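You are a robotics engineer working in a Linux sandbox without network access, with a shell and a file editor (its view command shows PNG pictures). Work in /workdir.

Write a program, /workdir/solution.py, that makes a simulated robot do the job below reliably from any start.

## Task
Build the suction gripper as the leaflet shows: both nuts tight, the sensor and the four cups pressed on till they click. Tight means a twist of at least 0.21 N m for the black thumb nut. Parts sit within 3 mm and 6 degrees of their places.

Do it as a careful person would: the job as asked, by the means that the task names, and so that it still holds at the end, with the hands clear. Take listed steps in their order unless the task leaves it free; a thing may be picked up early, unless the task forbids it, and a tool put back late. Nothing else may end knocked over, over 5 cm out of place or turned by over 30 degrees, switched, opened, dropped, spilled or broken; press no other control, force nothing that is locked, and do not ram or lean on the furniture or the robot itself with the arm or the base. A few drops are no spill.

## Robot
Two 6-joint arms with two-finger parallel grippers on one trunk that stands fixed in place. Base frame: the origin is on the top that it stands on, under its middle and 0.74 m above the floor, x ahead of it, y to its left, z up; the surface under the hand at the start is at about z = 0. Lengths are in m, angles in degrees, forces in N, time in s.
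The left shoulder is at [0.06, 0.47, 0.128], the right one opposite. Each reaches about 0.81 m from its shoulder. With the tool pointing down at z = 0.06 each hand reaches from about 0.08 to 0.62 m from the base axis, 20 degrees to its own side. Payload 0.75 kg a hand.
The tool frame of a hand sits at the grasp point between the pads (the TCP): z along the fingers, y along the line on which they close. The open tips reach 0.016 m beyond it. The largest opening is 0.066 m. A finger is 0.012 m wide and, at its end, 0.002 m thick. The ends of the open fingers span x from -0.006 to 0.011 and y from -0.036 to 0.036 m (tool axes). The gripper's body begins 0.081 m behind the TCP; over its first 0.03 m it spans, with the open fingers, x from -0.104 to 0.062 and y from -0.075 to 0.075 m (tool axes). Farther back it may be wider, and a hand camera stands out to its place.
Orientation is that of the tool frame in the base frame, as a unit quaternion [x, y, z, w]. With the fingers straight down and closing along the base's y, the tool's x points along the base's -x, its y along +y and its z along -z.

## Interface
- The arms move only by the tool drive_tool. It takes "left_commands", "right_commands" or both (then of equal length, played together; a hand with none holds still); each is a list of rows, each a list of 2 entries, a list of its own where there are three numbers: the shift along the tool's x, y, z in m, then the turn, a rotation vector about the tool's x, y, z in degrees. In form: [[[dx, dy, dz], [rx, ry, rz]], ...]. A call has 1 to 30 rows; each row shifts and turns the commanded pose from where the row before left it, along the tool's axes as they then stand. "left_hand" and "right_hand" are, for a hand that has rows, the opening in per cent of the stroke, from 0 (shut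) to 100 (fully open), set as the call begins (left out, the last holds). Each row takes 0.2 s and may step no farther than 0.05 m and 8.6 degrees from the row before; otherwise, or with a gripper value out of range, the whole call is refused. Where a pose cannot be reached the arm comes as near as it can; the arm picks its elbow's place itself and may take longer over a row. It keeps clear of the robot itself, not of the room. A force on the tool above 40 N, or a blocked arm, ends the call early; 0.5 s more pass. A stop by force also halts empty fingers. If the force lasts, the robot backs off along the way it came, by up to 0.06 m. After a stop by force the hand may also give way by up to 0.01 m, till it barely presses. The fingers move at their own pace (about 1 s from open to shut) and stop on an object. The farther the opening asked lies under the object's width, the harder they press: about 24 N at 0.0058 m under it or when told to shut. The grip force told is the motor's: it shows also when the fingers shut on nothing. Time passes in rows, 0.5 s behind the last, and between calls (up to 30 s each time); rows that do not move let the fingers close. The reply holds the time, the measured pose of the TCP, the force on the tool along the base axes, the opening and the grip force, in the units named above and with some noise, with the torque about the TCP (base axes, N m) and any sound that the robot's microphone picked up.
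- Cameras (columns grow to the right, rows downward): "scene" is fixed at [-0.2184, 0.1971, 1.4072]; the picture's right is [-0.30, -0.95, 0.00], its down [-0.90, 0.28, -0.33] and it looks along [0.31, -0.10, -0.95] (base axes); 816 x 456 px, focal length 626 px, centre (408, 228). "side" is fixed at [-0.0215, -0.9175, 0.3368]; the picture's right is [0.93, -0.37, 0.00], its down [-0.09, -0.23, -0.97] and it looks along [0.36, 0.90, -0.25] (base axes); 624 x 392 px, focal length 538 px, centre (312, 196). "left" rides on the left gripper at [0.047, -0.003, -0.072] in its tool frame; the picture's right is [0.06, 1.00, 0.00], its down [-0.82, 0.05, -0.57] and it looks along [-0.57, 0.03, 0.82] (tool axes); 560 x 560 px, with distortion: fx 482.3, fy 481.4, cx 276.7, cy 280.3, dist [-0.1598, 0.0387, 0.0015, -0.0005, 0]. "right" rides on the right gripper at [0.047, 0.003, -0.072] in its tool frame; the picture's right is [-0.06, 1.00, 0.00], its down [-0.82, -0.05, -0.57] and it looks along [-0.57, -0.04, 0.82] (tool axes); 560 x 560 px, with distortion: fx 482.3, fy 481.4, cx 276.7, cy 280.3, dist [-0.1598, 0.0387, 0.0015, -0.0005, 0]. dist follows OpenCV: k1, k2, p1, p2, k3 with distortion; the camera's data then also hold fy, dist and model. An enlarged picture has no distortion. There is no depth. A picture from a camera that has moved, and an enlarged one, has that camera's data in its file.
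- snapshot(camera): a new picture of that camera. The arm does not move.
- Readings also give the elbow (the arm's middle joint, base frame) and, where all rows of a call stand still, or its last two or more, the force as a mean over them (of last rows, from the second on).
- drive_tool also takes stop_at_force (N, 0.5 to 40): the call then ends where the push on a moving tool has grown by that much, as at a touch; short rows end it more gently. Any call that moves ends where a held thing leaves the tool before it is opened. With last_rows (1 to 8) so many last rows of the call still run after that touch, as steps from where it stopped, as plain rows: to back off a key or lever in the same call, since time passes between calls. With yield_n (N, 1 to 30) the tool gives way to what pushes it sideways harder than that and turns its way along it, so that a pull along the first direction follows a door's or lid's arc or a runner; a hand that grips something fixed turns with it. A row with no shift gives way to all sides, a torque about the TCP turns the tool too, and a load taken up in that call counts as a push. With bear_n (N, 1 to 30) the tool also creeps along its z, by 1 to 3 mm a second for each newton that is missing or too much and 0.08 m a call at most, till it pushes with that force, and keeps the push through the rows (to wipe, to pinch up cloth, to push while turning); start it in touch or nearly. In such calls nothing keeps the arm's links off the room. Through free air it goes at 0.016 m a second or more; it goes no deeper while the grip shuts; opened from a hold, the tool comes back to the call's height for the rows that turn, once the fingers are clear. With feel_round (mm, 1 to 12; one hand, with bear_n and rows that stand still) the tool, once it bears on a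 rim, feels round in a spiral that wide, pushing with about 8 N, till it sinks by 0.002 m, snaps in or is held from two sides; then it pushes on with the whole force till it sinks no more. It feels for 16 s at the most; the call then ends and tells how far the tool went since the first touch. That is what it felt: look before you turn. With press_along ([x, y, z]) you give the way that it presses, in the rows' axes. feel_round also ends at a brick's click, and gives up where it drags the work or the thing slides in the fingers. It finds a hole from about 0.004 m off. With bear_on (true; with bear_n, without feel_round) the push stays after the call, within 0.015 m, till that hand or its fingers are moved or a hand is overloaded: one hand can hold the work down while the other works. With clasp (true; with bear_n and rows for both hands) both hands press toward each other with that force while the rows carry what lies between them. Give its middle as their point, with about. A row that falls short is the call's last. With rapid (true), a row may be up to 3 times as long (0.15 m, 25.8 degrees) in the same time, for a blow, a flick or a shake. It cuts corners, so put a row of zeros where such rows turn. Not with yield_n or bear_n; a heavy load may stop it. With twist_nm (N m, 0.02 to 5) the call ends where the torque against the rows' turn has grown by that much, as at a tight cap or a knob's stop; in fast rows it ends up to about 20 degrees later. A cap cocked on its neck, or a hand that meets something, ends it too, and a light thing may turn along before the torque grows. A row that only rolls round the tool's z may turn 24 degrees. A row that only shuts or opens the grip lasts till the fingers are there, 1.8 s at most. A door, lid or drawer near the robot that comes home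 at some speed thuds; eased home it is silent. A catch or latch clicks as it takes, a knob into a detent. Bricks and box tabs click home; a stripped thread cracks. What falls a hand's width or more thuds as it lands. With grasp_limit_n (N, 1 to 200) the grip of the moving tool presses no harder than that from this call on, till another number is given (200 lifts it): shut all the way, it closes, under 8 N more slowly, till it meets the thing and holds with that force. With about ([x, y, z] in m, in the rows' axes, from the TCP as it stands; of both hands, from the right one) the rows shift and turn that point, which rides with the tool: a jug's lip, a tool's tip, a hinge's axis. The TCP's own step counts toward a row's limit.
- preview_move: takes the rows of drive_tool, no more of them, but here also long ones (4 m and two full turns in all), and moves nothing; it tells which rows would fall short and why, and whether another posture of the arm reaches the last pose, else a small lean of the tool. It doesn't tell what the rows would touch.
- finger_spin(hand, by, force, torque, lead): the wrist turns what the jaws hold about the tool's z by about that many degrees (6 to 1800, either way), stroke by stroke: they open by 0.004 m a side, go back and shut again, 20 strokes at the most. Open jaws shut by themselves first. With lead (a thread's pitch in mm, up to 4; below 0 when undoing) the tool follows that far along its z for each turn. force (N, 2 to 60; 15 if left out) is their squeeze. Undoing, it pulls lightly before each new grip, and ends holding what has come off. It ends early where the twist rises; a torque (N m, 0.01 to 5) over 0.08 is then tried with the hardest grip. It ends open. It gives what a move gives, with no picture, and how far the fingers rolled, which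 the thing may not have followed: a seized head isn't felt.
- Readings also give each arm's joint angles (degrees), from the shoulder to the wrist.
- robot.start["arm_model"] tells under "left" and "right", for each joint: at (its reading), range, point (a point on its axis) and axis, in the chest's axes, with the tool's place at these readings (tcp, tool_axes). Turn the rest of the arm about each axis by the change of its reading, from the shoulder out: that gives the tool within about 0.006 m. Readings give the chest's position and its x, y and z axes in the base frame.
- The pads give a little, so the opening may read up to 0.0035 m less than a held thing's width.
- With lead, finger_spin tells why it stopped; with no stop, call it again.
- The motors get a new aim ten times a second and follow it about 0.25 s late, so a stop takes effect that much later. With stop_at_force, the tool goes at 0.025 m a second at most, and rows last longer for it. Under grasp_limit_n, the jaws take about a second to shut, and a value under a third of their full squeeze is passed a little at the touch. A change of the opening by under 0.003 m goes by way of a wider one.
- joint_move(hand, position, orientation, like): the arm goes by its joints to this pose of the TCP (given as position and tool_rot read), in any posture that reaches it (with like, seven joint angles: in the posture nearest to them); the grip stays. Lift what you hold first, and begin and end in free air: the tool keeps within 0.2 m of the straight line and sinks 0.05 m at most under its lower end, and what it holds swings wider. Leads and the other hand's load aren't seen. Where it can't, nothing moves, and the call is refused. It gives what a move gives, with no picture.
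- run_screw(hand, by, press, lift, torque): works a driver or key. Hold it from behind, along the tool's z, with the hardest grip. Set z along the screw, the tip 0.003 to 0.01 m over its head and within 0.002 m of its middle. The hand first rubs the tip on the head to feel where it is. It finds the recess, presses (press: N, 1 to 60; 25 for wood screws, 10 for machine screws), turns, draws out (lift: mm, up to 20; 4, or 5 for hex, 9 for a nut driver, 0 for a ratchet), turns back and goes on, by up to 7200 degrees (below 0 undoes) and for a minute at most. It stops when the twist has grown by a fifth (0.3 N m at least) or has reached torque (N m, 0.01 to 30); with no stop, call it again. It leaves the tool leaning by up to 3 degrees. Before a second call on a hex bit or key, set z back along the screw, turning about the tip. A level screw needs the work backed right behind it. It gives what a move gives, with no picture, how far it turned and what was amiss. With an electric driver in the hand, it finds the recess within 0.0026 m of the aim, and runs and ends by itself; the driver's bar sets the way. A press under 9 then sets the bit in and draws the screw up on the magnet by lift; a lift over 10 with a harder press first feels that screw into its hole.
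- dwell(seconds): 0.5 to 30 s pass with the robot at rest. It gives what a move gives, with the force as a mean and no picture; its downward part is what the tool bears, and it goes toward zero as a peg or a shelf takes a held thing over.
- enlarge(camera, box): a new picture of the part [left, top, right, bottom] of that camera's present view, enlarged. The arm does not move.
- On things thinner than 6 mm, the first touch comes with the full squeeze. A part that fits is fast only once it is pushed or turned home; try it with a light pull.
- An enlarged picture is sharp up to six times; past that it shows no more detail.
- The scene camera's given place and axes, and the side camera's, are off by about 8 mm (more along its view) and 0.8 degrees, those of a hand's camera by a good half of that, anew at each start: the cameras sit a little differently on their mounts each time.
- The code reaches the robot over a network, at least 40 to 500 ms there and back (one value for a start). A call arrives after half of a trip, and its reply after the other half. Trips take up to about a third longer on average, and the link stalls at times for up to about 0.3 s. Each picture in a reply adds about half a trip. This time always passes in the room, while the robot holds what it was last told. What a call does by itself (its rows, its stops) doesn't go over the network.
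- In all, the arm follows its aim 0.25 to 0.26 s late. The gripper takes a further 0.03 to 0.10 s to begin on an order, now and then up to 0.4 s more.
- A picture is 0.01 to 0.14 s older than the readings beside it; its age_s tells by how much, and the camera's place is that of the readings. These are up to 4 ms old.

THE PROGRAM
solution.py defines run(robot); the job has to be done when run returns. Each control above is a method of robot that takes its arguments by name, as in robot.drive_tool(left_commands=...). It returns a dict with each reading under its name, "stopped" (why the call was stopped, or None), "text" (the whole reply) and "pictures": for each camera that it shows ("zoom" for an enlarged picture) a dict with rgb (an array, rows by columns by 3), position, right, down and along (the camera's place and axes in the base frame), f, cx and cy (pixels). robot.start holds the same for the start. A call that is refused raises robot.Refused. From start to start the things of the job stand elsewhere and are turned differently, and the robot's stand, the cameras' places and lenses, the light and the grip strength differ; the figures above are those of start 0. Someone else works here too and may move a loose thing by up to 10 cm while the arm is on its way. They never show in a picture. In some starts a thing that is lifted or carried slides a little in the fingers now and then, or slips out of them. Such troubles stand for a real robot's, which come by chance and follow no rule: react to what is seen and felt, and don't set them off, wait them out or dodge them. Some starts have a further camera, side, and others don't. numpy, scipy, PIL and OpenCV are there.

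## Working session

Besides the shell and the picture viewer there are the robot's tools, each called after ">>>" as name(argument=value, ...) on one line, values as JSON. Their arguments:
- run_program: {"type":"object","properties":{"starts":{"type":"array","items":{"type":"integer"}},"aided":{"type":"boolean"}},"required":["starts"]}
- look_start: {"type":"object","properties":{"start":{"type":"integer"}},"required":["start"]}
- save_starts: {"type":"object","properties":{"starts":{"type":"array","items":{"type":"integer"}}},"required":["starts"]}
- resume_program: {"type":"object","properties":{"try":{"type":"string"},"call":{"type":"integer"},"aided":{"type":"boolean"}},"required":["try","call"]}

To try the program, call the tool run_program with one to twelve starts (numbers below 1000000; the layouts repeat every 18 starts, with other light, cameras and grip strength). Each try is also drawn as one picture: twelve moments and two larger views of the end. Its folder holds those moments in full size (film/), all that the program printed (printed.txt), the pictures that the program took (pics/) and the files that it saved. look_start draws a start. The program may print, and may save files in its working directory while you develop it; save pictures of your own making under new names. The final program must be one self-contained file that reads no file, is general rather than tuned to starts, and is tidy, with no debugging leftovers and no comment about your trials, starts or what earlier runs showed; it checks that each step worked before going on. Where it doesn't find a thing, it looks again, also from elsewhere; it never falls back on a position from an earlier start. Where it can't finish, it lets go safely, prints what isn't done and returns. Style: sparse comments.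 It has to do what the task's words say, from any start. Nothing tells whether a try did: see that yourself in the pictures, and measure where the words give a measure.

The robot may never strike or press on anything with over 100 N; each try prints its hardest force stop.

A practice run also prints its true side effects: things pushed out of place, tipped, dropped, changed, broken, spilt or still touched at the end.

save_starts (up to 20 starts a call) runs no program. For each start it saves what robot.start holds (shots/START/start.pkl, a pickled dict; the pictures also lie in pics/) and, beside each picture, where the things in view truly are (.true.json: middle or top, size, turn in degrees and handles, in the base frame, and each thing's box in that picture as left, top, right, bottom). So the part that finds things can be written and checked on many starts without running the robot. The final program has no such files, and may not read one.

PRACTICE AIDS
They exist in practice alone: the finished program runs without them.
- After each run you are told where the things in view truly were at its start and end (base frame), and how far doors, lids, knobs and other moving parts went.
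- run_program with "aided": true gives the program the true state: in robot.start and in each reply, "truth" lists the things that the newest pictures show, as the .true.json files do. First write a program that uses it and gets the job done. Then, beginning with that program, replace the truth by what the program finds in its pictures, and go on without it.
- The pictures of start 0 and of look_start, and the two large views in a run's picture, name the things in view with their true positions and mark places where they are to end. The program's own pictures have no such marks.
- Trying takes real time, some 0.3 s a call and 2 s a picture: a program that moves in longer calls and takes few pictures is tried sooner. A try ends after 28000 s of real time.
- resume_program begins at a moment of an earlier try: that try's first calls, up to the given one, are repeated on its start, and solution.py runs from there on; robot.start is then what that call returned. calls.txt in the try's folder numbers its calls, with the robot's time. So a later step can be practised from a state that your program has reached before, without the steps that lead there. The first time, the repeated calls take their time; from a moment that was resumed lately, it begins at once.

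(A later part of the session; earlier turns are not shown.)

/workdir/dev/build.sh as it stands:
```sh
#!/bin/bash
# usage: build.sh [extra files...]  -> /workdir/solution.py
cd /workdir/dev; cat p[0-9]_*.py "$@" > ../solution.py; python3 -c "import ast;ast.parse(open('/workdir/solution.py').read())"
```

```bash
cd /workdir/dev; cat p3_vision.py p4_kin.py
```

```text
# ---------------------------------------------------------------- pictures

class View:
    """One picture, with the means to match model edges in it."""

    def __init__(self, picture):
        self.rgb = picture["rgb"]
        self.size = np.array(self.rgb.shape[1::-1])
        self.focal = np.array([picture["f"], picture.get("fy", picture["f"])])
        self.centre = np.array([picture["cx"], picture["cy"]]) - 0.5
        self.distortion = np.array(picture.get("dist", np.zeros(5)), float)
        u, _, v = np.linalg.svd(np.c_[picture["right"], picture["down"], picture["along"]])
        self.stated = pose(u @ v, picture["position"])
        self.camera = self.stated
        self.lab = cv2.GaussianBlur(cv2.cvtColor(self.rgb.astype(np.float32) / 255, cv2.COLOR_RGB2Lab), (0, 0), 0.8)
        self.gx = cv2.Sobel(self.lab, cv2.CV_32F, 1, 0, scale=1 / 8)
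        self.gy = cv2.Sobel(self.lab, cv2.CV_32F, 0, 1, scale=1 / 8)
        self.free = np.ones(self.rgb.shape[:2], bool)
        self.spectra = {}

    def project(self, points):
        """Pixels of points given in the camera's frame."""
        x, y = (points[:, :2] / np.maximum(points[:, 2:], MM)).T
        k1, k2, p1, p2, _ = self.distortion
        r = np.minimum(x * x + y * y, 1.2)
        k = 1 + k1 * r + k2 * r * r
        return np.c_[x * k + 2 * p1 * x * y + p2 * (r + 2 * x * x),
                     y * k + p1 * (r + 2 * y * y) + 2 * p2 * x * y] * self.focal + self.centre

    def pixels(self, points):
        return self.project(apply(inverse(self.camera), np.atleast_2d(points)))

    def rays(self, pixels):
        """Directions in the camera's frame, with a depth of one."""
        pixels = np.atleast_2d(pixels)
        rays = np.c_[(pixels - self.centre) / self.focal, np.ones(len(pixels))]
        for _ in range(6 if self.distortion.any() else 0):
            rays[:, :2] += (pixels - self.project(rays)) / self.focal
        return rays

    def on_level(self, pixels, height):
        rays = self.rays(pixels) @ self.camera[:3, :3].T
        return self.camera[:3, 3] + rays * (height - self.camera[2, 3]) / np.minimum(rays[:, 2:], -0.05)

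    def shows(self, pixels, margin=3):
        inside = ((pixels > margin) & (pixels < self.size - 1 - margin)).all(1)
        u, v = np.where(inside[:, None], pixels, 0).round().astype(int).T
        return inside & self.free[v, u]

    def visible(self, model, T, blockers=None):
        """Points and tangents of the model's edges that show when it is at T in the camera's frame."""
        eye = inverse(T)[:3, 3]
        points, tangents = model.outline(eye)
        seen = apply(T, points)
        keep = self.shows(self.project(seen)) & (seen[:, 2] > 0.01)
        keep[keep] = ~model.solids.hide(eye, points[keep])
        if blockers:
            keep[keep] = ~blockers.hide(np.zeros(3), seen[keep])
        return points[keep], tangents[keep]

    def normals(self, T, points, tangents):
        pixels = self.project(apply(T, points))
        along = unit(self.project(apply(T, points + 1e-4 * tangents)) - pixels)
        return pixels, along[:, ::-1] * (1, -1)

    def edges_near(self, pixels, normals, reach):
        """Offsets and strengths of the edges that cross each normal."""
        steps = np.arange(-reach - 1, reach + 1.5)
        u, v = np.moveaxis(pixels[:, None] + normals[:, None] * steps[:, None], 2, 0).astype(np.float32)
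        gx, gy = (cv2.remap(g, u, v, cv2.INTER_LINEAR) for g in (self.gx, self.gy))
        nx, ny = normals.T[:, :, None, None].astype(np.float32)
        across = np.sqrt(np.square(gx * nx + gy * ny).sum(2))
        along = np.sqrt(np.square(gx * ny - gy * nx).sum(2))[:, 1:-1]
        before, here, after = across[:, :-2], across[:, 1:-1], across[:, 2:]
        peak = (here >= before) & (here > after) & (here > 0.7) & (along < 0.6 * here)
        offsets = steps[1:-1] + 0.5 * (before - after) / np.minimum(before - 2 * here + after, -1e-6)
        return np.where(peak, offsets, 0), np.where(peak, here / (here + 2.5), 0)

    def shift_scores(self, pixels, normals, step, reach):
        """How well the edges agree with the picture for every shift, in steps of so many pixels."""
        if step not in self.spectra:
            xx, yy, xy = (self.gx ** 2).sum(2), (self.gy ** 2).sum(2), (self.gx * self.gy).sum(2)
            field = np.dstack([xx - yy, 2 * xy]) * (self.free / (xx + yy + 6))[..., None].astype(np.float32)
            field = cv2.GaussianBlur(field, (0, 0), 0.7 * step)[::step, ::step]
            self.spectra[step] = np.ascontiguousarray(field)
        field = self.spectra[step]
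        cells = (pixels / step).round().astype(int)
        lo, r = cells.min(0), int(np.ceil(reach / step))
        template = np.zeros((*(cells.max(0) - lo + 1)[::-1], 2), np.float32)
        nx, ny = normals.T
        np.add.at(template, tuple((cells - lo).T[::-1]), np.c_[nx * nx - ny * ny, 2 * nx * ny])
        move = np.float32([[1, 0, r - lo[0]], [0, 1, r - lo[1]]])
        window = cv2.warpAffine(field, move, tuple(int(n) + 2 * r for n in template.shape[1::-1]),
                                flags=cv2.INTER_NEAREST)
        return cv2.matchTemplate(window, template, cv2.TM_CCORR) / len(pixels)


class Match:
    """A model fitted to a picture: its pose in the camera's frame and how well the edges bear it out."""

    def __init__(self, T, x, information, support, count):
        self.T, self.x, self.information, self.support, self.count = T, x, information, support, count
        self.score = support - 0.004 * (x @ x)


def slopes(view, T, modes, points):
    """Pixel motion of the points for a unit of each mode, a nudge in the camera's frame."""
    seen = apply(T, points)
    base = view.project(seen)
    return np.stack([view.project(seen + 1e-3 * (m[:3] + np.cross(m[3:], seen - T[:3, 3]))) - base
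                     for m in modes.T], 2) * 1e3


def refine(view, edges, T, modes, x, widths):
    """Pulls the edge points onto the picture's edges within ever narrower widths."""
    prior = np.eye(len(x))
    for width in widths:
        now = nudge(T, modes @ x)
        pixels, normals = view.normals(now, *edges)
        J = np.einsum("nik,ni->nk", slopes(view, now, modes, edges[0]), normals)
        offsets, strengths = view.edges_near(pixels, normals, int(2.5 * width + 1.5))
        change = np.zeros(len(x))
        for _ in range(4):
            miss = offsets - (J @ change)[:, None]
            likely = strengths * np.exp(-0.5 * (miss / width) ** 2)
            share = likely / (likely.sum(1, keepdims=True) + 0.15) / (width ** 2 + 3)
            information = J.T @ (J * share.sum(1, keepdims=True))
            change += np.linalg.solve(information + prior, J.T @ (share * miss).sum(1) - x - change)
        x = x + change
    return Match(nudge(T, modes @ x), x, information, likely.max(1).mean(), len(pixels))


def locate(view, model, T, modes, blockers=None):
    """Finds the model near the pose T; each column of modes is one standard deviation of that pose."""
    edges = view.visible(model, T, blockers)
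    count = modes.shape[1]
    if len(edges[0]) < 12:
        return Match(T, np.zeros(count), np.zeros((count, count)), 0.0, 0)
    J = slopes(view, T, modes, edges[0])
    slide = J.mean(0)
    spread = slide @ slide.T + np.eye(2)
    bend = (J - slide).reshape(-1, count) / np.sqrt(len(J))
    to_modes = np.linalg.solve(slide.T @ slide + 4 * bend.T @ bend + np.eye(count), slide.T)
    bends = np.linalg.svd(bend, compute_uv=False)
    step = 2 if bends[0] < 4 else 3
    reach = min(3 * np.sqrt(np.linalg.eigvalsh(spread)[1]) + step, 150)
    rng = np.random.default_rng(0)
    guesses = []
    for trial in range(int(min(np.prod(1 + bends / 2.5), 40))):
        x = rng.normal(size=count) * (trial > 0)
        x -= to_modes @ slide @ x
        scores = view.shift_scores(*view.normals(nudge(T, modes @ x), *edges), step, reach)
        moves = (np.indices(scores.shape)[::-1].reshape(2, -1).T - len(scores) // 2) * step
        scores = scores.ravel() - 0.004 * (moves @ np.linalg.inv(spread) * moves).sum(1)
        for _ in range(2):
            best = scores.argmax()
            guesses.append((scores[best], x + to_modes @ moves[best]))
            scores[np.abs(moves - moves[best]).max(1) < 2.5 * step] = -1
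    guesses.sort(key=lambda guess: -guess[0])
    few = tuple(e[::1 + len(e) // 350] for e in edges)
    match = max((refine(view, few, T, modes, x, (3, 2, 1.3)) for _, x in guesses[:5]), key=lambda m: m.score)
    for scale in (5, 3):
        # Leave a wrong local fit along the directions that the picture pins least.
        values, vectors = np.linalg.eigh(match.information + np.eye(count))
        kicks = [side * vectors[:, k] * min(3 * scale / np.sqrt(values[k]), 1.5)
                 for k in range(min(count, 3)) for side in (-1, 1)]
        match = max([match] + [refine(view, few, T, modes, match.x + kick, (2, 1.3)) for kick in kicks],
                    key=lambda m: m.score)
    edges = view.visible(model, match.T, blockers)
    if len(edges[0]) < 12:
        return Match(T, np.zeros(count), np.zeros((count, count)), 0.0, 0)
    return refine(view, edges, T, modes, match.x, (1.5, 1.0))


# ---------------------------------------------------------------- kinematics

UPPER_ARM, FOREARM, HAND = 0.30585, 0.3, 0.1997
ELBOW_SET = np.arctan2(0.05955, 0.3)
JOINT_LOW = np.array([-170, -75, 24, -150, 14, -168]) * DEG
JOINT_HIGH = np.array([170, 68, 160, 150, 122, 168]) * DEG


def about_y(a):
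    c, s = np.cos(a), np.sin(a)
    return np.array([[c, 0, s], [0, 1, 0], [-s, 0, c]])


def about_z(a):
    c, s = np.cos(a), np.sin(a)
    return np.array([[c, -s, 0], [s, c, 0], [0, 0, 1]])


def links(q, shoulder):
    """Poses of the upper arm, the forearm and the tool."""
    upper = about_z(q[0]) @ about_y(q[1])
    fore = upper @ about_y(q[2])
    elbow = shoulder + UPPER_ARM * upper @ (np.sin(ELBOW_SET), 0, np.cos(ELBOW_SET))
    tool = fore @ about_z(q[3]) @ about_y(q[4]) @ about_z(q[5])
    return pose(upper, shoulder), pose(fore, elbow), pose(tool, elbow + FOREARM * fore[:, 2] + HAND * tool[:, 2])


def forward(q, shoulder):
    return links(q, shoulder)[2]


def backward(T, shoulder):
    """Joint angles for a tool pose, elbow up and wrist bent down; nan where it is out of reach."""
    wrist = T[:3, 3] - HAND * T[:3, 2] - shoulder
    span = np.linalg.norm(wrist)
    cosine = (span ** 2 - UPPER_ARM ** 2 - FOREARM ** 2) / (2 * UPPER_ARM * FOREARM)
    if abs(cosine) > 1:
        return np.full(6, np.nan)
    bend = np.arccos(cosine)
    lean = np.arctan2(np.hypot(*wrist[:2]), wrist[2]) - np.arctan2(FOREARM * np.sin(bend), UPPER_ARM + FOREARM * cosine)
    R = (about_z(bearing(wrist)) @ about_y(lean + bend)).T @ T[:3, :3]
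    return np.array([bearing(wrist), lean - ELBOW_SET, bend + ELBOW_SET, bearing(R[:, 2]),
                     np.arccos(np.clip(R[2, 2], -1, 1)), np.arctan2(R[2, 1], -R[2, 0])])


def jacobian(q, shoulder):
    upper, fore, tool = links(q, shoulder)
    wrist = tool[:3, 3] - HAND * tool[:3, 2]
    axes = np.array([Z, upper[:3, 1], upper[:3, 1], fore[:3, 2], fore[:3, :3] @ about_z(q[3])[:, 1], tool[:3, 2]])
    pivots = np.array([shoulder, shoulder, fore[:3, 3], wrist, wrist, wrist])
    return np.vstack([np.cross(axes, tool[:3, 3] - pivots).T, axes.T])


def in_range(q):
    return bool(np.all((q > JOINT_LOW) & (q < JOINT_HIGH)))


def tool_frame(azimuth, tilt=0.0):
    """Fingers down, the camera's side away from the azimuth; a tilt swings the fingers toward it."""
    return about_z(azimuth) @ about_y(np.pi - tilt)
```

```bash
cd /workdir/dev; cat p5_arm.py
```

```text
# ---------------------------------------------------------------- the arms

class Trouble(Exception):
    """A step did not go as planned."""


MOUNTS = {"left": pose(turn(np.array([-28.1, -26.45, 83.65]) * DEG), (0.0473, -0.0031, -0.0709)),
          "right": pose(turn(np.array([-26.9, -28.5, 90.2]) * DEG), (0.0473, 0.0033, -0.0714))}
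POSE_UNITS = np.repeat([MM, DEG], 3)
WIDEST = 0.066
STIFFNESS = np.array([43, 265, 227, 10.4, 37, 10.4])
# Joint offsets, sag under the arm's weight, and the set of the base and of the gripper.
ERROR_SIZES = np.r_[np.array([1.3, 0.7, 0.6, 2.2, 1.8, 3.5, 0.8, 0.8, 2.5]) * DEG,
                    np.repeat([1.0, 0.3, 1.2, 0.35], 3) * np.tile(POSE_UNITS, 2)]


def weight_levers(q):
    """How hard gravity pulls on each joint, as a lever in metres."""
    fore = about_y(q[1] + q[2])
    rolled = fore @ about_z(q[3])
    tool = rolled @ about_y(q[4])[:, 2]
    moment = 0.1 * np.cross(tool, -Z)
    elbow = 0.22 * fore[0, 2] + 0.55 * moment[1]
    return np.array([0, 0.28 * np.sin(q[1] + ELBOW_SET) + elbow, elbow, moment @ fore[:, 2], moment @ rolled[:, 1], 0])


def friction_band(q):
    """The middle and half width of the band in which an aim can lead the joints without moving them."""
    levers = weight_levers(q)
    middle = -np.array([0, 0.3, 0, 0, 0, 0]) - np.array([0, 2.6, 1.6, 11, 3, 0]) * levers
    half = np.array([0.11, 0.5, 0.45, 0.2, 0.2, 0.15]) + np.array([0, 1.0, 0, 0, 0, 0]) * np.abs(levers)
    return middle * DEG, half * DEG


def cholesky(covariance):
    values, vectors = np.linalg.eigh(covariance / np.outer(POSE_UNITS, POSE_UNITS))
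    return POSE_UNITS[:, None] * vectors * np.sqrt(np.maximum(values, 1e-6))


def derivative(function, x, sizes):
    """How a pose changes with each of its parameters."""
    base = function(x)
    return np.stack([difference(function(x + 0.01 * step), base) / (0.01 * step.sum()) for step in np.diag(sizes)], 1)


class Arm:
    def __init__(self, robot, name):
        self.robot, self.name = robot, name
        self.side = 1 if name == "left" else -1
        self.shoulder = np.array([0.06, 0.47 * self.side, 0.128])
        self.signs = np.array([-self.side, 1, 1, -self.side, 1, -self.side])
        self.errors = np.zeros(len(ERROR_SIZES))
        self.mount = MOUNTS[name]
        self.mount_doubt = np.diag(np.square([5.5, 5.5, 5.5, 0.5, 0.5, 0.5] * POSE_UNITS))
        self.learnt = np.zeros((2, 6))
        self.offsets = []
        self.trace = []
        self.aim = None
        self.held = None
        self.read(robot.start)

    def read(self, reply):
        q = np.delete(reply[self.name + "_joint angles"], 2) * DEG * self.signs
        told = pose(Rotation.from_quat(reply[self.name + "_tool_rot"]).as_matrix(), reply[self.name + "_position"])
        weights = 0.035 * DEG / (0.12 * POSE_UNITS)
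        J = jacobian(q, self.shoulder) * weights[:, None]
        miss = difference(told, forward(q, self.shoulder)) * weights
        self.q = q + np.linalg.solve(J.T @ J + np.eye(6), J.T @ miss)
        self.opening = reply[self.name + "_opening"]
        self.force = np.array(reply[self.name + "_force"])
        return reply

    def tool(self, q=None, errors=None):
        """Where the tool truly is at these readings."""
        q = self.q if q is None else q
        e = self.errors if errors is None else errors
        bent = q + e[:6] + np.array([0, e[6], e[7], e[8], e[8], 0]) * weight_levers(q) * (0, 2, 2, 1, 1, 0)
        return nudge(forward(bent, self.shoulder), e[9:15], self.shoulder) @ pose(turn(e[18:]), e[15:18])

    def camera(self):
        return self.tool() @ self.mount

    def joints(self, T):
        """The readings at which the tool is truly at T."""
        q = backward(T, self.shoulder)
        for _ in range(3):
            if not np.isnan(q[0]):
                q = backward(T @ inverse(self.tool(q)) @ forward(q, self.shoulder), self.shoulder)
        return q

    def call(self, control, **arguments):
        reply = self.read(getattr(self.robot, control)(**arguments))
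        if reply["stopped"]:
            print(self.name, reply["stopped"])
            self.aim = self.q
        return reply

    def take_aim(self, q):
        """Sends the arm to known aims, which the rows that follow build on."""
        T = forward(q + friction_band(q)[0], self.shoulder)
        self.aim = backward(T, self.shoulder)
        self.call("joint_move", hand=self.name, position=T[:3, 3].tolist(),
                  orientation=Rotation.from_matrix(T[:3, :3]).as_quat().tolist())

    def send(self, aims, opening=None, **options):
        rows = []
        for aim in aims:
            gap = np.abs(difference(forward(aim, self.shoulder), forward(self.aim, self.shoulder)))
            count = int(max(np.linalg.norm(gap[:3]) / 0.045, np.linalg.norm(gap[3:]) / (7.8 * DEG))) + 1
            for via in np.linspace(self.aim, aim, count + 1)[1:]:
                step = inverse(forward(self.aim, self.shoulder)) @ forward(via, self.shoulder)
                rows.append([step[:3, 3].tolist(), (turn_vector(step[:3, :3]) / DEG).tolist()])
                self.aim = via
        if opening is not None:
            options[self.name + "_hand"] = float(np.clip(100 * opening / WIDEST, 0, 100))
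        for first in range(0, len(rows), 30):
            reply = self.call("drive_tool", **{self.name + "_commands": rows[first:first + 30]}, **options)
            if reply["stopped"]:
                break
        return reply

    def lead(self, q, way):
        """The aim that drags each joint to q, moving the way given (-1 to 1)."""
        middle, half = friction_band(q)
        down, up = middle - half + self.learnt[0], middle + half + self.learnt[1]
        return q + (up + down) / 2 + way * (up - down) / 2

    def follow(self, path, learn=0.0, **options):
        """Drives through joint readings, one row each, allowing for sag and friction."""
        start = self.q
        steps = np.diff([start] + list(path), axis=0)
        share = np.linalg.norm(steps, axis=1, keepdims=True)
        ways = np.clip(steps * share.sum() / np.maximum(share, 1e-9) / (0.06 * DEG), -1, 1)
        for row in range(1, len(ways)):
            ways[row] = ways[row] if share[row] > 1e-9 else ways[row - 1]
        reply = self.send([self.lead(q, way) for q, way in zip(path, ways)], **options)
        if learn and not reply["stopped"]:
            miss = np.clip(path[-1] - self.q, -0.6 * DEG, 0.6 * DEG)
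            stuck = np.abs(self.q - start) < 0.3 * np.abs(path[-1] - start)
            self.learnt += np.where(stuck, miss + 0.04 * DEG * ways[-1], learn * miss) * [ways[-1] < -0.9, ways[-1] > 0.9]
            self.learnt = np.clip(self.learnt, -0.7 * DEG, 0.7 * DEG)
        self.trace.append((start, path[-1], ways[-1], self.aim, self.q, learn, self.learnt.copy()))
        return reply

    def line(self, T, pace, learn=0.0, **options):
        """Moves the tool straight to T, by so many metres a row."""
        start = self.tool()
        gap = difference(T, start)
        count = int(max(np.linalg.norm(gap[:3]), 0.15 * np.linalg.norm(gap[3:])) / pace) + 1
        shares = np.linspace(0, 1, count + 1)[1:]
        if pace > 4 * MM and count > 1:
            shares = np.r_[shares[:-1], 1 - np.array([0.4, 0.12, 0]) / count]
        path = [self.joints(nudge(start, gap * share)) for share in shares]
        if np.isnan(path).any():
            raise Trouble("out of reach")
        return self.follow(path, learn, **options)

    def rest(self, rows=1, **options):
        return self.send([self.aim] * rows, **options)

    def relax(self, rows=1, **options):
        """Takes the aim back to the middle of the friction band, so that the arm neither creeps nor presses."""
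        return self.send([self.lead(self.q, 0)] * rows, **options)

    def bring(self, q, point, place, R):
        """Readings near q that put a point of the tool at a place with the elbow left alone, the tool nearly at R."""
        q, free = q.copy(), [0, 1, 3, 4, 5]
        weights = np.repeat([1 / (0.02 * MM), 1 / DEG], 3)
        for _ in range(3):
            now, J = self.tool(q), jacobian(q, self.shoulder)
            J[:3] += np.cross(J[3:].T, now[:3, :3] @ point).T
            wish = np.r_[place - apply(now, point), turn_vector(R @ now[:3, :3].T)]
            q[free] += np.linalg.lstsq(J[:, free] * weights[:, None], wish * weights, rcond=None)[0]
        return q

    def stroke(self, T, point, offset=np.zeros(3), pace=2 * MM, learn=0.0, **options):
        """Takes a point of the tool to where T puts it, plus an offset; the elbow, which jitters most, stays still."""
        start, goal = apply(self.tool(), point), apply(T, point) + offset
        count = int(np.linalg.norm(goal - start) / pace) + 1
        path = [self.q]
        for share in np.linspace(0, 1, count + 1)[1:]:
            place = start + (goal - start) * share
            if not offset[:2].any() and goal[2] < start[2]:
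                place[:2] = goal[:2]
            path.append(self.bring(path[-1], point, place, T[:3, :3]))
        return self.follow(path[1:], learn, **options)

    def press(self, force, point, rows=4, **options):
        """Pushes straight down at a point of the tool, by the aims that make the joints' springs bear that force."""
        J = jacobian(self.q, self.shoulder)
        load = -force * (J[2] + np.cross(J[3:].T, self.tool()[:3, :3] @ point)[:, 2])
        aim = self.lead(self.q, np.array([0, 1, 0, 0, 0, 0])) + load / STIFFNESS
        return self.send(list(np.linspace(self.aim, aim, rows + 1)[1:]) + [aim], **options)

    def settle(self, T, point, height, across, along=1.2 * MM, tries=8):
        """Corrects till a point of the tool stands so high over where T puts it; tells what is left."""
        for attempt in range(tries + 1):
            miss = apply(T, point) + height * Z - apply(self.tool(), point)
            if np.hypot(*miss[:2]) < across and abs(miss[2]) < along or attempt == tries:
                return miss
            J = jacobian(self.q, self.shoulder)
            J[:3] += np.cross(J[3:].T, self.tool()[:3, :3] @ point).T
            scale = np.array([across, across, along, *[0.7 * DEG] * 3])
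            wish = np.r_[miss, np.zeros(3)] / scale
            self.follow([self.q + sparse_step(J / scale[:, None], wish)], learn=0.4)

    def view(self):
        view = View(self.robot.snapshot(camera=self.name)["pictures"][self.name])
        # The picture is newer than the readings; its stated place tells how far the arm has crept since.
        self.offsets.append(view.stated[:3, 3] - (forward(self.q, self.shoulder) @ MOUNTS[self.name])[:3, 3])
        crept = self.offsets[-1] - np.median(self.offsets, 0) * (1, 1, 0)
        J = jacobian(self.q, self.shoulder)[:3, :3]
        self.q = self.q + np.r_[np.linalg.solve(J.T @ J + 0.003 * np.eye(3), J.T @ crept), 0, 0, 0]
        view.camera = self.camera()
        return view

    def fingers(self, grown=0.0):
        """The fingers as solids in the camera's frame."""
        planes = [hull_planes(piece) - (0, 0, 0, grown) for piece in gripper_pieces(self.opening)[:2]]
        return Solids(planes).moved(inverse(self.mount))

    def mask_fingers(self, view):
        mask = np.zeros(view.free.shape, np.uint8)
        for piece in gripper_pieces(self.opening)[:2]:
            points = np.vstack([np.linspace(a, b, 24) for a, b in itertools.combinations(piece, 2)])
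            points = apply(inverse(self.mount), points)
            points = points[np.hypot(*points[:, :2].T) < 1.09 * points[:, 2]]
            cv2.fillConvexPoly(mask, cv2.convexHull(view.project(points).round().astype(np.int32)), 1)
        view.free &= cv2.dilate(mask, np.ones((7, 7), np.uint8)) == 0
        view.spectra.clear()

    def see_fingers(self, view):
        """Refines the camera's place on the gripper by the fingers' outline."""
        T = inverse(self.mount)
        lever = np.eye(6)
        lever[:3, 3:] = np.cross(np.eye(3), T[:3, 3]).T
        modes = lever @ cholesky(self.mount_doubt)
        match = locate(view, fingers_model(self.opening), T, modes)
        if match.support > 0.45:
            self.mount = inverse(match.T)
            modes = np.linalg.solve(lever, modes)
            self.mount_doubt = modes @ np.linalg.inv(match.information + np.eye(6)) @ modes.T
        return match


def sparse_step(J, wish):
    """The joint change that does most of what is wished with few joints, since each that moves adds jitter."""
    best = None
    for count in (1, 2, 3, 4):
        for chosen in map(list, itertools.combinations(range(6), count)):
            change = np.zeros(6)
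            change[chosen] = np.linalg.lstsq(J[:, chosen], wish, rcond=None)[0]
            cost = np.sum(np.square(J @ change - wish)) + np.sum(np.square(J[:, chosen] * 0.07 * DEG))
            if best is None or cost < best[0]:
                best = cost, change
    return best[1]


class Calibration:
    """Estimates the errors of both arms and the place of the body from pictures of the body."""
    UNMODELLED = np.diag(np.square([0.3, 0.3, 0.5, 0.25, 0.25, 0.15] * POSE_UNITS))

    def __init__(self, arms, place):
        self.arms = arms
        self.model = body_model()
        self.sizes = np.r_[ERROR_SIZES, ERROR_SIZES, 10 * MM, 10 * MM, 2.5 * DEG]
        self.x, self.P = np.r_[np.zeros(2 * len(ERROR_SIZES)), place], np.diag(self.sizes ** 2)
        self.loosen(0, 0)

    def loosen(self, distance, angle):
        """Folds the sightings into the prior and allows that the body has moved since."""
        self.P[-3:, -3:] += np.diag(np.square([distance, distance, angle]))
        self.prior, self.sightings = (self.x, self.P), []

    def body(self, x=None):
        x = self.x if x is None else x
        return pose(about_z(x[-1]), (x[-3], x[-2], 0))

    def share(self, arm):
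        return self.arms.index(arm) * len(ERROR_SIZES) + np.arange(len(ERROR_SIZES))

    def doubt(self, arm, T):
        """The covariance that the arm's errors give to a thing at T as seen in its camera."""
        share = self.share(arm)
        H = derivative(lambda e: inverse(arm.tool(errors=e) @ arm.mount) @ T, self.x[share], ERROR_SIZES)
        return H @ self.P[np.ix_(share, share)] @ H.T + self.UNMODELLED

    def expect(self, arm, q):
        """The body's pose in the arm's camera, and its derivative."""
        def seen(y):
            return inverse(arm.tool(q, y[:-3]) @ arm.mount) @ self.body(y)

        used = np.r_[self.share(arm), -3:0]
        H = np.zeros((6, len(self.x)))
        H[:, used] = derivative(seen, self.x[used], self.sizes[used])
        return seen(self.x[used]), H

    def observe(self, arm, view, blockers=None, least=0.3):
        T, H = self.expect(arm, arm.q)
        modes = cholesky(H @ self.P @ H.T + self.UNMODELLED)
        match = locate(view, self.model, T, modes, blockers)
        match.good = match.support > least and match.count > 60 and match.x @ match.x < 40
        if match.good:
            if len(self.sightings) > 14:
                self.loosen(0, 0)
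            spread = modes @ np.linalg.inv(match.information + 0.02 * np.eye(6))
            self.sightings.append((arm, arm.q, nudge(match.T, spread @ match.x),
                                   np.linalg.inv(spread @ modes.T + self.UNMODELLED)))
            self.solve()
            view.camera = arm.camera()
        return match

    def solve(self):
        for _ in range(3):
            information = np.linalg.inv(self.prior[1])
            pull = information @ (self.prior[0] - self.x)
            for arm, q, seen, weight in self.sightings:
                T, H = self.expect(arm, q)
                information = information + H.T @ weight @ H
                pull = pull + H.T @ weight @ difference(seen, T)
            self.P = np.linalg.inv(information)
            self.x = self.x + self.P @ pull
        for arm in self.arms:
            arm.errors = self.x[self.share(arm)]
```

```bash
cd /workdir/dev; cat x_base.py x_3.py lib.py sh.py
```

```text
import pickle, os
np.set_printoptions(suppress=True, linewidth=200, precision=2)
def draw(v,items,name,blockers=None):
    img=cv2.resize(v.rgb,None,fx=2,fy=2,interpolation=cv2.INTER_CUBIC)
    for (model,T),col in zip(items,[(255,0,0),(255,255,0),(0,255,255)]):
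        P,t=v.visible(model,T,blockers)
        if len(P):
            for u in (v.project(apply(T,P))+0.5)*2-0.5: cv2.circle(img,tuple(int(a) for a in (u*16).round()),16,col,-1,cv2.LINE_AA,4)
    cv2.imwrite(name+'.png',img[:,:,::-1])
PINCH=np.array([4.2,0,13])*MM
class Ex:
    def __init__(s,robot,state=None):
        s.robot=robot; s.L,s.R=Arm(robot,'left'),Arm(robot,'right'); s.n=0; s.truth=robot.start['truth']
        if state:
            d=pickle.load(open(state,'rb')); s.__dict__.update(d['own']); s.C=Calibration([s.L,s.R],np.zeros(3)); s.C.x,s.C.P=d['x'],d['P']; s.C.loosen(0,0)
            for a,b in zip((s.L,s.R),d['arms']): a.__dict__.update(b); a.read(robot.start); a.learnt*=0
            return
        b=s.things('gripper body')[0]; s.C=Calibration([s.L,s.R],np.r_[b['centre'][:2],b['yaw']*DEG])
        for a in (s.L,s.R): a.take_aim(s.park_q(a))
    def save(s,name):
        pickle.dump(dict(x=s.C.x,P=s.C.P,own=dict(truth=s.truth,n=s.n),arms=[{k:v for k,v in a.__dict__.items() if k!='robot'} for a in(s.L,s.R)]),open(name+'.pkl','wb'))
        r=s.robot.dwell(seconds=0.5); print('STATE',name,r['clock'])
    def park_q(s,a): return backward(pose(tool_frame(-35*DEG*a.side),(0.28,0.32*a.side,0.27)),a.shoulder)
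    def things(s,name): return [t for t in s.truth if t['name']==name]
    def go(s,a,q,**k):
        if q.ndim==2: q=a.joints(q)
        assert in_range(q),q/DEG
        n=int(max(np.abs(q-a.q).max()/(6*DEG),np.linalg.norm(a.tool(q)[:3,3]-a.tool()[:3,3])/0.035))+1
        sh=np.r_[np.linspace(0,1,n+1)[1:-1],1-np.array([0.4,0.12,0,0])/n]
        return a.follow([a.q+(q-a.q)*t for t in sh],**k)
    def up(s,a,z=0.2,**k):
        a.stroke(a.tool(),PINCH,0.03*Z,4*MM,**k); T=a.tool()
        for back in (0,0.03,0.06):
            G=shift(*(-back*unit((T[:3,3]-a.shoulder)*(1,1,0))+Z*max(0,z-T[2,3])))@T
            if in_range(a.joints(G)): return s.go(a,G)
    def over(s,a,T,z=0.2,**k):
        for back in (0,0.03,0.06):
            G=shift(*(-back*unit((T[:3,3]-a.shoulder)*(1,1,0))+Z*max(0,z-T[2,3])))@T
            if in_range(a.joints(G)): break
        s.go(a,G,**k); s.go(a,T)
    def pic(s,v,items,tag,bl=None):
        s.n+=1; draw(v,items,f'x{s.n:02d}_{tag}',bl)
    def calibrate(s,a):
        B=s.C.body()[:3,3]+0.045*Z; hd=bearing(B-a.shoulder)
        for k,(dy,tilt) in enumerate([(0,0),(45,25),(-50,0)]):
            az=hd+dy*DEG; e=(67-tilt)*DEG; R=tool_frame(az,tilt*DEG); cam=B+0.25*(Z*np.sin(e)-heading(az)*np.cos(e))
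            s.go(a,pose(R,cam-R@a.mount[:3,3]),opening=[0.066,0.035,0.066][k]); v=a.view(); a.see_fingers(v); a.mask_fingers(v); m=s.C.observe(a,v); print('cal',a.name,m.good,round(m.support,2),round(m.x@m.x,1))
    def look(s,a,model,T,sig,tag,v=None,bl=None):
        if v is None: v=a.view(); a.mask_fingers(v)
        Tc=inverse(a.camera())@T; A=np.kron(np.eye(2),a.camera()[:3,:3].T)
        m=locate(v,model,Tc,cholesky(s.C.doubt(a,T)+A@np.diag(np.square(np.array(sig)*POSE_UNITS))@A.T),bl)
        W=a.camera()@m.T; print('look',tag,round(m.support,2),m.count,W[:3,3]/MM,'d',difference(W,T)/POSE_UNITS); s.pic(v,[(model,m.T)],tag,bl); return W
    def inhand(s,a,model,G,tag,v=None,sig=(2,0.7,2,2,4,2)):
        v=v or a.view(); A=np.kron(np.eye(2),a.mount[:3,:3].T); bl=a.fingers(0.3*MM)
        m=locate(v,model,inverse(a.mount)@G,A@np.diag(np.array(sig)*POSE_UNITS),bl)
        W=a.mount@m.T; print('inhand',tag,round(m.support,2),m.count,'d',difference(W,G)/POSE_UNITS,'open',a.opening); s.pic(v,[(model,m.T)],tag+'_held',bl); return W,v
    def pick(s,a,model,T,R,at,opening,tag,sig=(4,4,1,.3,.3,2),pinch=PINCH,clear=0.018):
        """at: point of the part (own frame) that goes to the pinch"""
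        G=inverse(pose(R,apply(T,at)-R@pinch))@T
        s.over(a,T@inverse(G)@shift(z=-0.055),opening=0.066)
        W=s.look(a,model,T,sig,tag); goal=W@inverse(G)
        s.approach(a,goal,pinch,clear,0.8*MM,opening=opening); a.stroke(goal,pinch,3*MM*Z,learn=0.5); miss=a.settle(goal,pinch,0,0.8*MM,1.0*MM); print('  grasp miss',miss/MM,difference(a.tool(),goal)[3:]/DEG)
        r=a.relax(1,opening=0.0); r=a.rest(3); G=inverse(a.tool())@W; print('  grip',r[a.name+'_opening'],r[a.name+'_finger_force'],r['stopped'])
        s.up(a); return s.inhand(a,model,G,tag)[0]
    def approach(s,a,goal,point,h,tol,**k):
        q=a.bring(a.joints(goal),point,apply(goal,point)+(h+0.008)*Z,goal[:3,:3]); n=int(np.linalg.norm(a.tool(q)[:3,3]-a.tool()[:3,3])/0.008)+1
        a.follow([a.q+(q-a.q)*t for t in np.r_[np.linspace(0,1,n+1)[1:],1]],0.3,**k); e0=(apply(a.tool(),point)-apply(goal,point))/MM
        a.stroke(goal,point,h*Z,learn=0.5); e1=(apply(a.tool(),point)-apply(goal,point))/MM; n=len(a.trace)
        m=a.settle(goal,point,h,tol); print('  approach',h/MM,e0,e1,'settled',m/MM,'in',len(a.trace)-n)
    def show(s,a,G,goal,tag,r=None):
        d=difference(a.tool()@G,goal)/POSE_UNITS; print('  ',tag,d,'F',a.force,'lag',(a.aim-a.q)/DEG,(r['stopped'] or '') if r else '')
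    def say(s,r):
        print('   TEXT:',' | '.join(l for l in r['text'].split('\n') if not l.startswith(('left_','right_','chest','clock','right j','left j'))), 'keys',[k for k in r if not k.startswith(('left_','right_','chest'))])
    def truths(s,name):
        r=s.robot.snapshot(camera='scene'); print('   truth',[(t['centre'],t['yaw'],t['tilt']) for t in r['truth'] if t['name'] in(name,'gripper body')])
def roll(a,angle,pace,still=0,**k):
    n=int(abs(angle)/(pace*DEG-1e-6))+1; rows=[[[0,0,0],[0,0,angle/n/DEG]]]*n+[[[0,0,0],[0,0,0]]]*still; a.aim=a.aim+np.r_[0,0,0,0,0,angle]
    if 'opening' in k: k[a.name+'_hand']=100*k.pop('opening')/WIDEST
    return a.call('drive_tool',**{a.name+'_commands':rows},**k)
def run(robot):
    s=Ex(robot,'/workdir/runs/011_start0/cupheld.pkl'); L,R=s.L,s.R
    L.take_aim(L.q); R.take_aim(R.q)
    tip=np.array([4.6,0,17])*MM
    for name,top,tilt in (('green suction cup',apply(s.A,(-0.07,0,0.0445+0.039)),20),('sheet sensor',(0,0,0.130),15)):
        p=apply(s.C.body(),top); Rr=tool_frame(bearing(p-R.shoulder),tilt*DEG); P=pose(Rr,p-Rr@tip)
        s.over(R,shift(z=0.035)@P,z=0.19,opening=0.0); s.approach(R,P,tip,5*MM,1*MM); R.stroke(P,tip,-3*MM*Z)
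        for F in (4,7,10,13,16,20,25,30):
            r=R.press(F,tip); print(name[:6],F,(apply(R.tool(),tip)-p)/MM,R.force,[k+':'+str(r[k]) for k in r if not k.startswith(('left','right','chest','text','clock','truth','pictures','stopped'))])
        R.relax(2); s.up(R); print([(t['centre'],t['tilt']) for t in robot.snapshot(camera='scene')['truth'] if t['name']==name and t['centre'][2]>0.07])
    s.go(R,s.park_q(R))
    M=nut_model(); N=s.C.body()@shift(-0.07,0,0.076); pt=np.array([0.004,0,0.012])
    for yaw in (0,):
        Rr=tool_frame(bearing(N[:3,3]-L.shoulder)); s.over(L,pose(Rr,N[:3,3]+0.06*Z-Rr@pt),opening=0.045); N=s.look(L,M,N,(1,1,1,.5,.5,.1),'nut')
        for k in range(2):
            Rr=L.tool()[:3,:3]; Rr=turn(np.cross(Rr[:,2],-Z))@Rr; P=pose(Rr,N[:3,3]+[0.010,0.017][k]*Z-Rr@pt); s.approach(L,P,pt,0,0.7*MM); L.relax(4,opening=0.0); out=[]
            for i in range(13):
                n=3; step=inverse(forward(L.aim,L.shoulder)); 
                r=L.call('drive_tool',left_commands=[[[0,0,0],[0,0,1]]]*3+[[[0,0,0],[0,0,0]]]*2,about=[0.004,0,0]); out.append((round(L.q[5]/DEG),r['left_torque'][2],round(L.opening/MM,1)))
            print(out); print([(x['centre'][:2],x['yaw']) for x in robot.snapshot(camera='side')['truth'] if x['name']=='gripper body' or x['name']=='black thumb nut' and x['centre'][2]>0.05])
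            L.aim=backward(forward(L.aim,L.shoulder)@shift(x=0.004)@pose(about_z(39*DEG))@shift(x=-0.004),L.shoulder); L.relax(3,opening=0.045); L.stroke(L.tool(),pt,0.02*Z)
import os
os.environ['OMP_NUM_THREADS']='1'; os.environ['OPENBLAS_NUM_THREADS']='1'
import glob,pickle,time,sys,json
for _f in sorted(glob.glob('/workdir/dev/p[0-9]_*.py')): exec(compile(open(_f).read(),_f,'exec'))
cv2.setNumThreads(1)
from util import sheet,crop,plot
np.set_printoptions(suppress=True,linewidth=200,precision=2)
def draw(v,items,scale=1,img=None,col=(255,0,0),blockers=None):
    img=cv2.resize(v.rgb,None,fx=scale,fy=scale,interpolation=cv2.INTER_CUBIC) if img is None else img
    for model,T in items:
        P,t=v.visible(model,T,blockers)
        if len(P):
            for u in (v.project(apply(T,P))+0.5)*scale-0.5: cv2.circle(img,tuple(int(a) for a in (u*16).round()),12 if scale<2 else 16,col,-1,cv2.LINE_AA,4)
    return img
U6=np.repeat([MM,DEG],3)
import sys,glob,cv2
from util import sheet
# sh.py run cols size pattern...
run,cols,size=sys.argv[1],int(sys.argv[2]),int(sys.argv[3]); fs=[f for p in sys.argv[4:] for f in sorted(glob.glob(f'/workdir/runs/{run}/{p}'))]
ims=[]
for f in fs:
    im=cv2.imread(f)[:,:,::-1]; im=cv2.resize(im,(size,size*im.shape[0]//im.shape[1]),interpolation=cv2.INTER_AREA).copy(); cv2.putText(im,f.split('/')[-1][:-4],(3,14),0,0.5,(255,255,255),1); ims.append(im)
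h=max(i.shape[0] for i in ims); ims=[cv2.copyMakeBorder(i,0,h-i.shape[0],0,0,0) for i in ims]
sheet(ims,'a',min(cols,len(ims)))
```

```bash
cd /workdir/dev; cat x_2.py; cat util.py; sed -i 's/^    L.take_aim(L.q); R.take_aim(R.q)$/    L.take_aim(L.q); R.take_aim(R.q); s.A=pose(about_z(90*DEG),(-0.07,0,0.06))/' x_3.py; ./build.sh x_base.py x_3.py; ls /workdir/runs/011_start0 /workdir/shots/0 /workdir/shots/0/pics
```

```text
def run(robot):
    s=Ex(robot,'/workdir/runs/008_start0/arm1.pkl'); L=s.L
    M=nut_model(); t=s.things('black thumb nut')[1]; side=-1
    T=pose(None,(*t['centre'][:2],0))
    G=s.pick(L,M,T,tool_frame(bearing(T[:3,3]-L.shoulder)),np.array([0,0,0.010]),0.046,'nut',pinch=np.array([0.0005,0,0.011]),clear=0.02)
    def place(): 
        p=apply(s.C.body(),(side*0.07,0,0.087)); R=tool_frame(bearing(p-L.shoulder)); 
        up=R@G[:3,2]; R=turn(np.cross(up,Z))@R
        return pose(R,p-R@G[:3,3])
    s.over(L,shift(z=0.03)@place(),z=0.17)
    G,v=s.inhand(L,M,G,'nut',sig=(1,.3,1,1,1,1)); L.mask_fingers(v); bl=M.solids.moved(inverse(L.mount)@G)
    for k in(-1,1): bl=bl+cross_arm_model().solids.moved(inverse(L.camera())@s.C.body()@pose(about_z(90*DEG),(k*.07,0,.06)))
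    m=s.C.observe(L,v,bl,0.2); print('body',m.good,m.support,m.count,m.x@m.x)
    P=place(); pt=G[:3,3]; s.approach(L,P,pt,3*MM,0.6*MM)
    for z in (-2,-5):
        r=L.stroke(P,pt,z*MM*Z,1*MM); s.show(L,G,P@G,f'down {z}',r)
    L.relax(1,opening=0.042); L.rest(2); N=s.look(L,M,L.tool()@G,(1,1,1,2,2,.1),'released'); s.save('nuton')
    pt=np.array([0,0,0.011]); 
    for i in range(9):
        q=L.q.copy(); q[5]=-150*DEG; L.send([L.lead(L.q,0)]); roll(L,q[5]-L.aim[5],24,opening=0.042)
        N=s.look(L,M,N,(.7,.7,1,1,1,.1),'nut'); R=L.tool()[:3,:3]; R=turn(np.cross(R[:,2],-Z))@R; goal=pose(R,N[:3,3]+0.010*Z-R@pt); print('  before',difference(L.tool(),goal)/POSE_UNITS)
        m=L.settle(goal,pt,0,0.8*MM,1.5*MM,tries=3)
        way=np.array([0,1,0,0,0,0]); L.send([L.lead(L.q+way*(0.25*DEG if i==0 else 0),way)]*4,opening=0.0,grasp_limit_n=8)
        print('  grip',L.opening); r=roll(L,300*DEG,24,twist_nm=0.15); print(i,r['clock'],r['stopped'],L.q[5]/DEG,r['left_torque'],r['left_finger_force'],L.opening,L.force,difference(L.tool(),goal)[:3]/MM)
        if r['stopped']: s.say(r); break
        L.relax(2,opening=0.042)
    s.truths('black thumb nut'); s.save('snug')
    L.relax(3,opening=0.0,grasp_limit_n=200)
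    for i in range(10):
        r=roll(L,0.7*DEG,1,3); print('  ',r['stopped'],(L.q[5]/DEG).round(1),((L.aim-L.q)[5]/DEG).round(2),r['left_torque'],L.opening)
        if abs(r['left_torque'][2])>0.45: break
    s.say(r); s.truths('black thumb nut')
def roll(a,angle,pace,still=0,**k):
    n=int(abs(angle)/(pace*DEG-1e-6))+1; rows=[[[0,0,0],[0,0,angle/n/DEG]]]*n+[[[0,0,0],[0,0,0]]]*still; a.aim=a.aim+np.r_[0,0,0,0,0,angle]
    if 'opening' in k: k[a.name+'_hand']=100*k.pop('opening')/WIDEST
    return a.call('drive_tool',**{a.name+'_commands':rows},**k)
import numpy as np, cv2, pickle
def proj(p,P):
    P=np.atleast_2d(P)-p['position']
    X=np.stack([P@p['right'],P@p['down'],P@p['along']],1)
    x=X[:,0]/X[:,2]; y=X[:,1]/X[:,2]
    if 'dist' in p:
        k1,k2,p1,p2,k3=p['dist']; r=x*x+y*y; s=1+k1*r+k2*r*r
        x,y=x*s+2*p1*x*y+p2*(r+2*x*x),y*s+p1*(r+2*y*y)+2*p2*x*y
    return np.stack([p['f']*x+p['cx'],p.get('fy',p['f'])*y+p['cy']],1)
def sheet(ims,name,cols=4,size=None):
    ims=[cv2.resize(i,size,interpolation=cv2.INTER_CUBIC if size[0]>i.shape[1] else cv2.INTER_AREA) if size else i for i in ims]
    while len(ims)%cols: ims.append(ims[0]*0)
    cv2.imwrite('/workdir/pics/'+name+'.png',np.vstack([np.hstack(ims[i:i+cols]) for i in range(0,len(ims),cols)])[:,:,::-1])
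def crop(im,c,h):
    return cv2.getRectSubPix(im,(2*h,2*h),(float(c[0]),float(c[1])))
COL=[(220,0,0),(0,150,0),(0,0,230),(0,170,190),(190,0,190),(0,0,0),(230,140,0),(120,120,120)]
def plot(series,title='',w=260,h=220,line=False):
    im=np.full((h,w,3),255,np.uint8); xs=np.concatenate([np.ravel(s[0]) for s in series]); ys=np.concatenate([np.ravel(s[1]) for s in series])
    x0,x1,y0,y1=xs.min(),xs.max()+1e-9,ys.min(),ys.max()+1e-9
    f=lambda x,y:(int(8+(x-x0)/(x1-x0)*(w-16)),int(h-16-(y-y0)/(y1-y0)*(h-34)))
    if x0<0<x1: cv2.line(im,f(0,y0),f(0,y1),(200,200,200))
    if y0<0<y1: cv2.line(im,f(x0,0),f(x1,0),(200,200,200))
    for i,s in enumerate(series):
        pts=[f(x,y) for x,y in zip(s[0],s[1])]
        if line and len(pts)>1: cv2.polylines(im,[np.array(pts)],False,COL[i%8],1,cv2.LINE_AA)
        for p in pts: cv2.circle(im,p,1 if line else 2,COL[i%8],-1)
    cv2.putText(im,f'{title} y[{y0:.2f},{y1:.2f}]',(2,12),0,0.4,(0,0,0),1,cv2.LINE_AA); cv2.putText(im,f'x[{x0:.2f},{x1:.2f}]',(2,h-3),0,0.4,(0,0,0),1,cv2.LINE_AA); cv2.rectangle(im,(0,0),(w-1,h-1),(0,0,0))
    return im
/workdir/runs/011_start0:
calls.txt
cupheld.pkl
film
film.png
pics
printed.txt
solution.py
x23_xarm.png
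x24_spring.png
x25_spring_held.png
x26_spring_held.png
x27_body.png
x28_spring_in_held.png
x29_sensor.png
x30_sensor_held.png
x31_sensor_held.png
x32_body.png
x33_sensor_in_held.png
x34_cup.png
x35_cup_held.png
x36_cup_held.png
x37_body.png
x38_cup_in_held.png

/workdir/shots/0:
pics
start.pkl

/workdir/shots/0/pics:
000_left.json
000_left.png
000_left.true.json
000_right.json
000_right.png
000_right.true.json
000_scene.json
000_scene.png
000_scene.true.json
000_side.json
000_side.png
000_side.true.json
```

>>> resume_program(try="011_start0", call=298, aided=true)

```text
start 0: the program ran to its end; ended at 641 s after 91 calls; force stops 1, the hardest at 40 N; side effects: none; picture: runs/013_start0/film.png
truly, at the start (base frame, m): gripper body middle [0.291, 0.017, 0.044], turned -5.0 degrees; blue cross arm middle [0.229, 0.131, 0.028], turned -89.0 degrees; blue cross arm middle [0.363, 0.213, 0.028], turned -86.0 degrees; stem spring middle [0.43, 0.412, 0.014], turned 62.0 degrees; stem spring middle [0.456, 0.326, 0.014], turned -109.0 degrees; stem spring middle [0.259, 0.279, 0.026], turned 18.0 degrees; stem spring middle [0.184, 0.314, 0.014], turned 28.0 degrees; black thumb nut middle [0.491, 0.257, 0.011], turned 106.0 degrees; black thumb nut middle [0.38, 0.431, 0.011], turned -101.0 degrees; green suction cup middle [0.305, -0.306, 0.031], turned -120.0 degrees; green suction cup middle [0.234, -0.39, 0.019], turned -124.0 degrees; green suction cup middle [0.408, -0.435, 0.019], turned -173.0 degrees; green suction cup middle [0.353, -0.231, 0.031], turned -77.0 degrees; sheet sensor middle [0.379, -0.119, 0.034], turned -78.0 degrees; leaflet middle [0.541, -0.052, 0.133], turned -89.0 degrees; spring board middle [0.324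, 0.327, 0.012], turned -93.0 degrees
truly, at the end (base frame, m): gripper body middle [0.293, 0.01, 0.044], turned -4.0 degrees; blue cross arm middle [0.223, 0.014, 0.087], turned 175.0 degrees; blue cross arm middle [0.362, 0.006, 0.088], turned 176.0 degrees; stem spring middle [0.43, 0.412, 0.014], turned 62.0 degrees; stem spring middle [0.456, 0.326, 0.014], turned -109.0 degrees; stem spring middle [0.259, 0.279, 0.026], turned 18.0 degrees; stem spring middle [0.169, 0.316, 0.007], turned -155.0 degrees; black thumb nut middle [0.491, 0.257, 0.011], turned 106.0 degrees; black thumb nut middle [0.223, 0.015, 0.087], turned 162.0 degrees; green suction cup middle [0.305, -0.306, 0.031], turned -120.0 degrees; green suction cup middle [0.217, -0.053, 0.124], turned -67.0 degrees; green suction cup middle [0.408, -0.435, 0.019], turned -173.0 degrees; green suction cup middle [0.353, -0.231, 0.031], turned -77.0 degrees; sheet sensor middle [0.293, 0.01, 0.096], turned -61.0 degrees; cup board middle [0.323, -0.295, 0.013], turned -92.0 degrees; leaflet middle [0.541, -0.052, 0.133], turned -89.0 degrees
N', 'stops so far:6']
green  25 [-4.08 -7.17 -3.3 ] [ 1.6  8.5 30.9] ['hardest press of base, trunk or arm so far:59 N', 'stops so far:6']
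right stopped in row 5 (right hand): the force on the tool passed its limit at 40 N (the readings are from after the stop); the commanded pose is now the measured one
green  30 [-5.31 -8.85 -1.02] [0.2 0.9 3. ] ['hardest press of base, trunk or arm so far:59 N', 'stops so far:7, the hardest at 40 N']
[([0.217, -0.052, 0.124], 0)]
  approach 5.0 [-0.49  0.1  17.25] [-1.18 -1.29  8.6 ] settled [-0.23 -0.88 -0.9 ] in 1
sheet  4 [0.17 0.02 0.53] [-0.2 -0.8  6.4] ['hardest press of base, trunk or arm so far:59 N', 'stops so far:7, the hardest at 40 N']
sheet  7 [ 0.24 -0.08  0.44] [ 0.4  0.2 10.1] ['hardest press of base, trunk or arm so far:59 N', 'stops so far:7, the hardest at 40 N']
sheet  10 [-0.17 -0.74  0.57] [-1.6 -1.7  8.7] ['hardest press of base, trunk or arm so far:59 N', 'stops so far:7, the hardest at 40 N']
sheet  13 [-0.23 -0.74  0.47] [ 3.6  7.2 16. ] ['hardest press of base, trunk or arm so far:59 N', 'stops so far:7, the hardest at 40 N']
sheet  16 [-0.23 -0.82  0.38] [ 5.2 11.  20.6] ['hardest press of base, trunk or arm so far:59 N', 'stops so far:7, the hardest at 40 N']
sheet  20 [-0.3  -0.88  0.37] [ 9.1 19.9 26.8] ['hardest press of base, trunk or arm so far:59 N', 'stops so far:7, the hardest at 40 N']
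sheet  25 [-0.31 -1.09  0.25] [ 8.4 18.4 28.9] ['hardest press of base, trunk or arm so far:59 N', 'stops so far:7, the hardest at 40 N']
sheet  30 [-0.38 -1.23  0.15] [ 9.8 20.6 33.1] ['hardest press of base, trunk or arm so far:59 N', 'stops so far:7, the hardest at 40 N']
[([0.288, 0.016, 0.096], 0)]
look nut 0.5 153 [214.71  16.51  75.81] d [-3.95 -1.65 -0.19 -0.08 -0.07 -0.16]
  approach 0.0 [ 0.18 -0.39  7.57] [-0.04 -1.34  0.04] settled [ 0.34  0.2  -0.22] in 2
[(2, 0.13, 27.1), (3, 0.37, 27.1), (6, 0.5, 27.1), (9, 0.51, 27.1), (12, 0.49, 27.4), (15, 0.47, 27.7), (18, 0.48, 28.1), (21, 0.42, 28.1), (24, 0.4, 28.4), (28, 0.37, 28.7), (31, 0.31, 28.7), (34, 0.06, 28.4), (37, 0.09, 28.1)]
[([0.288, 0.017], -2.0), ([0.218, 0.02], 165.0)]
  approach 0.0 [1.23 0.93 7.8 ] [ 0.24  0.08 -1.28] settled [ 0.1  -0.04  0.99] in 2
[(40, 0.21, 28.7), (43, 0.0, 28.1), (46, 0.07, 27.7), (49, 0.05, 27.1), (52, 0.17, 27.1), (54, 0.23, 27.1), (57, 0.28, 27.1), (60, 0.38, 27.1), (63, 0.38, 27.1), (65, 0.7, 27.1), (68, 0.73, 27.4), (71, 0.74, 27.4), (73, 0.8, 27.4)]
[([0.293, 0.013], -7.0), ([0.223, 0.022], 159.0)]
```

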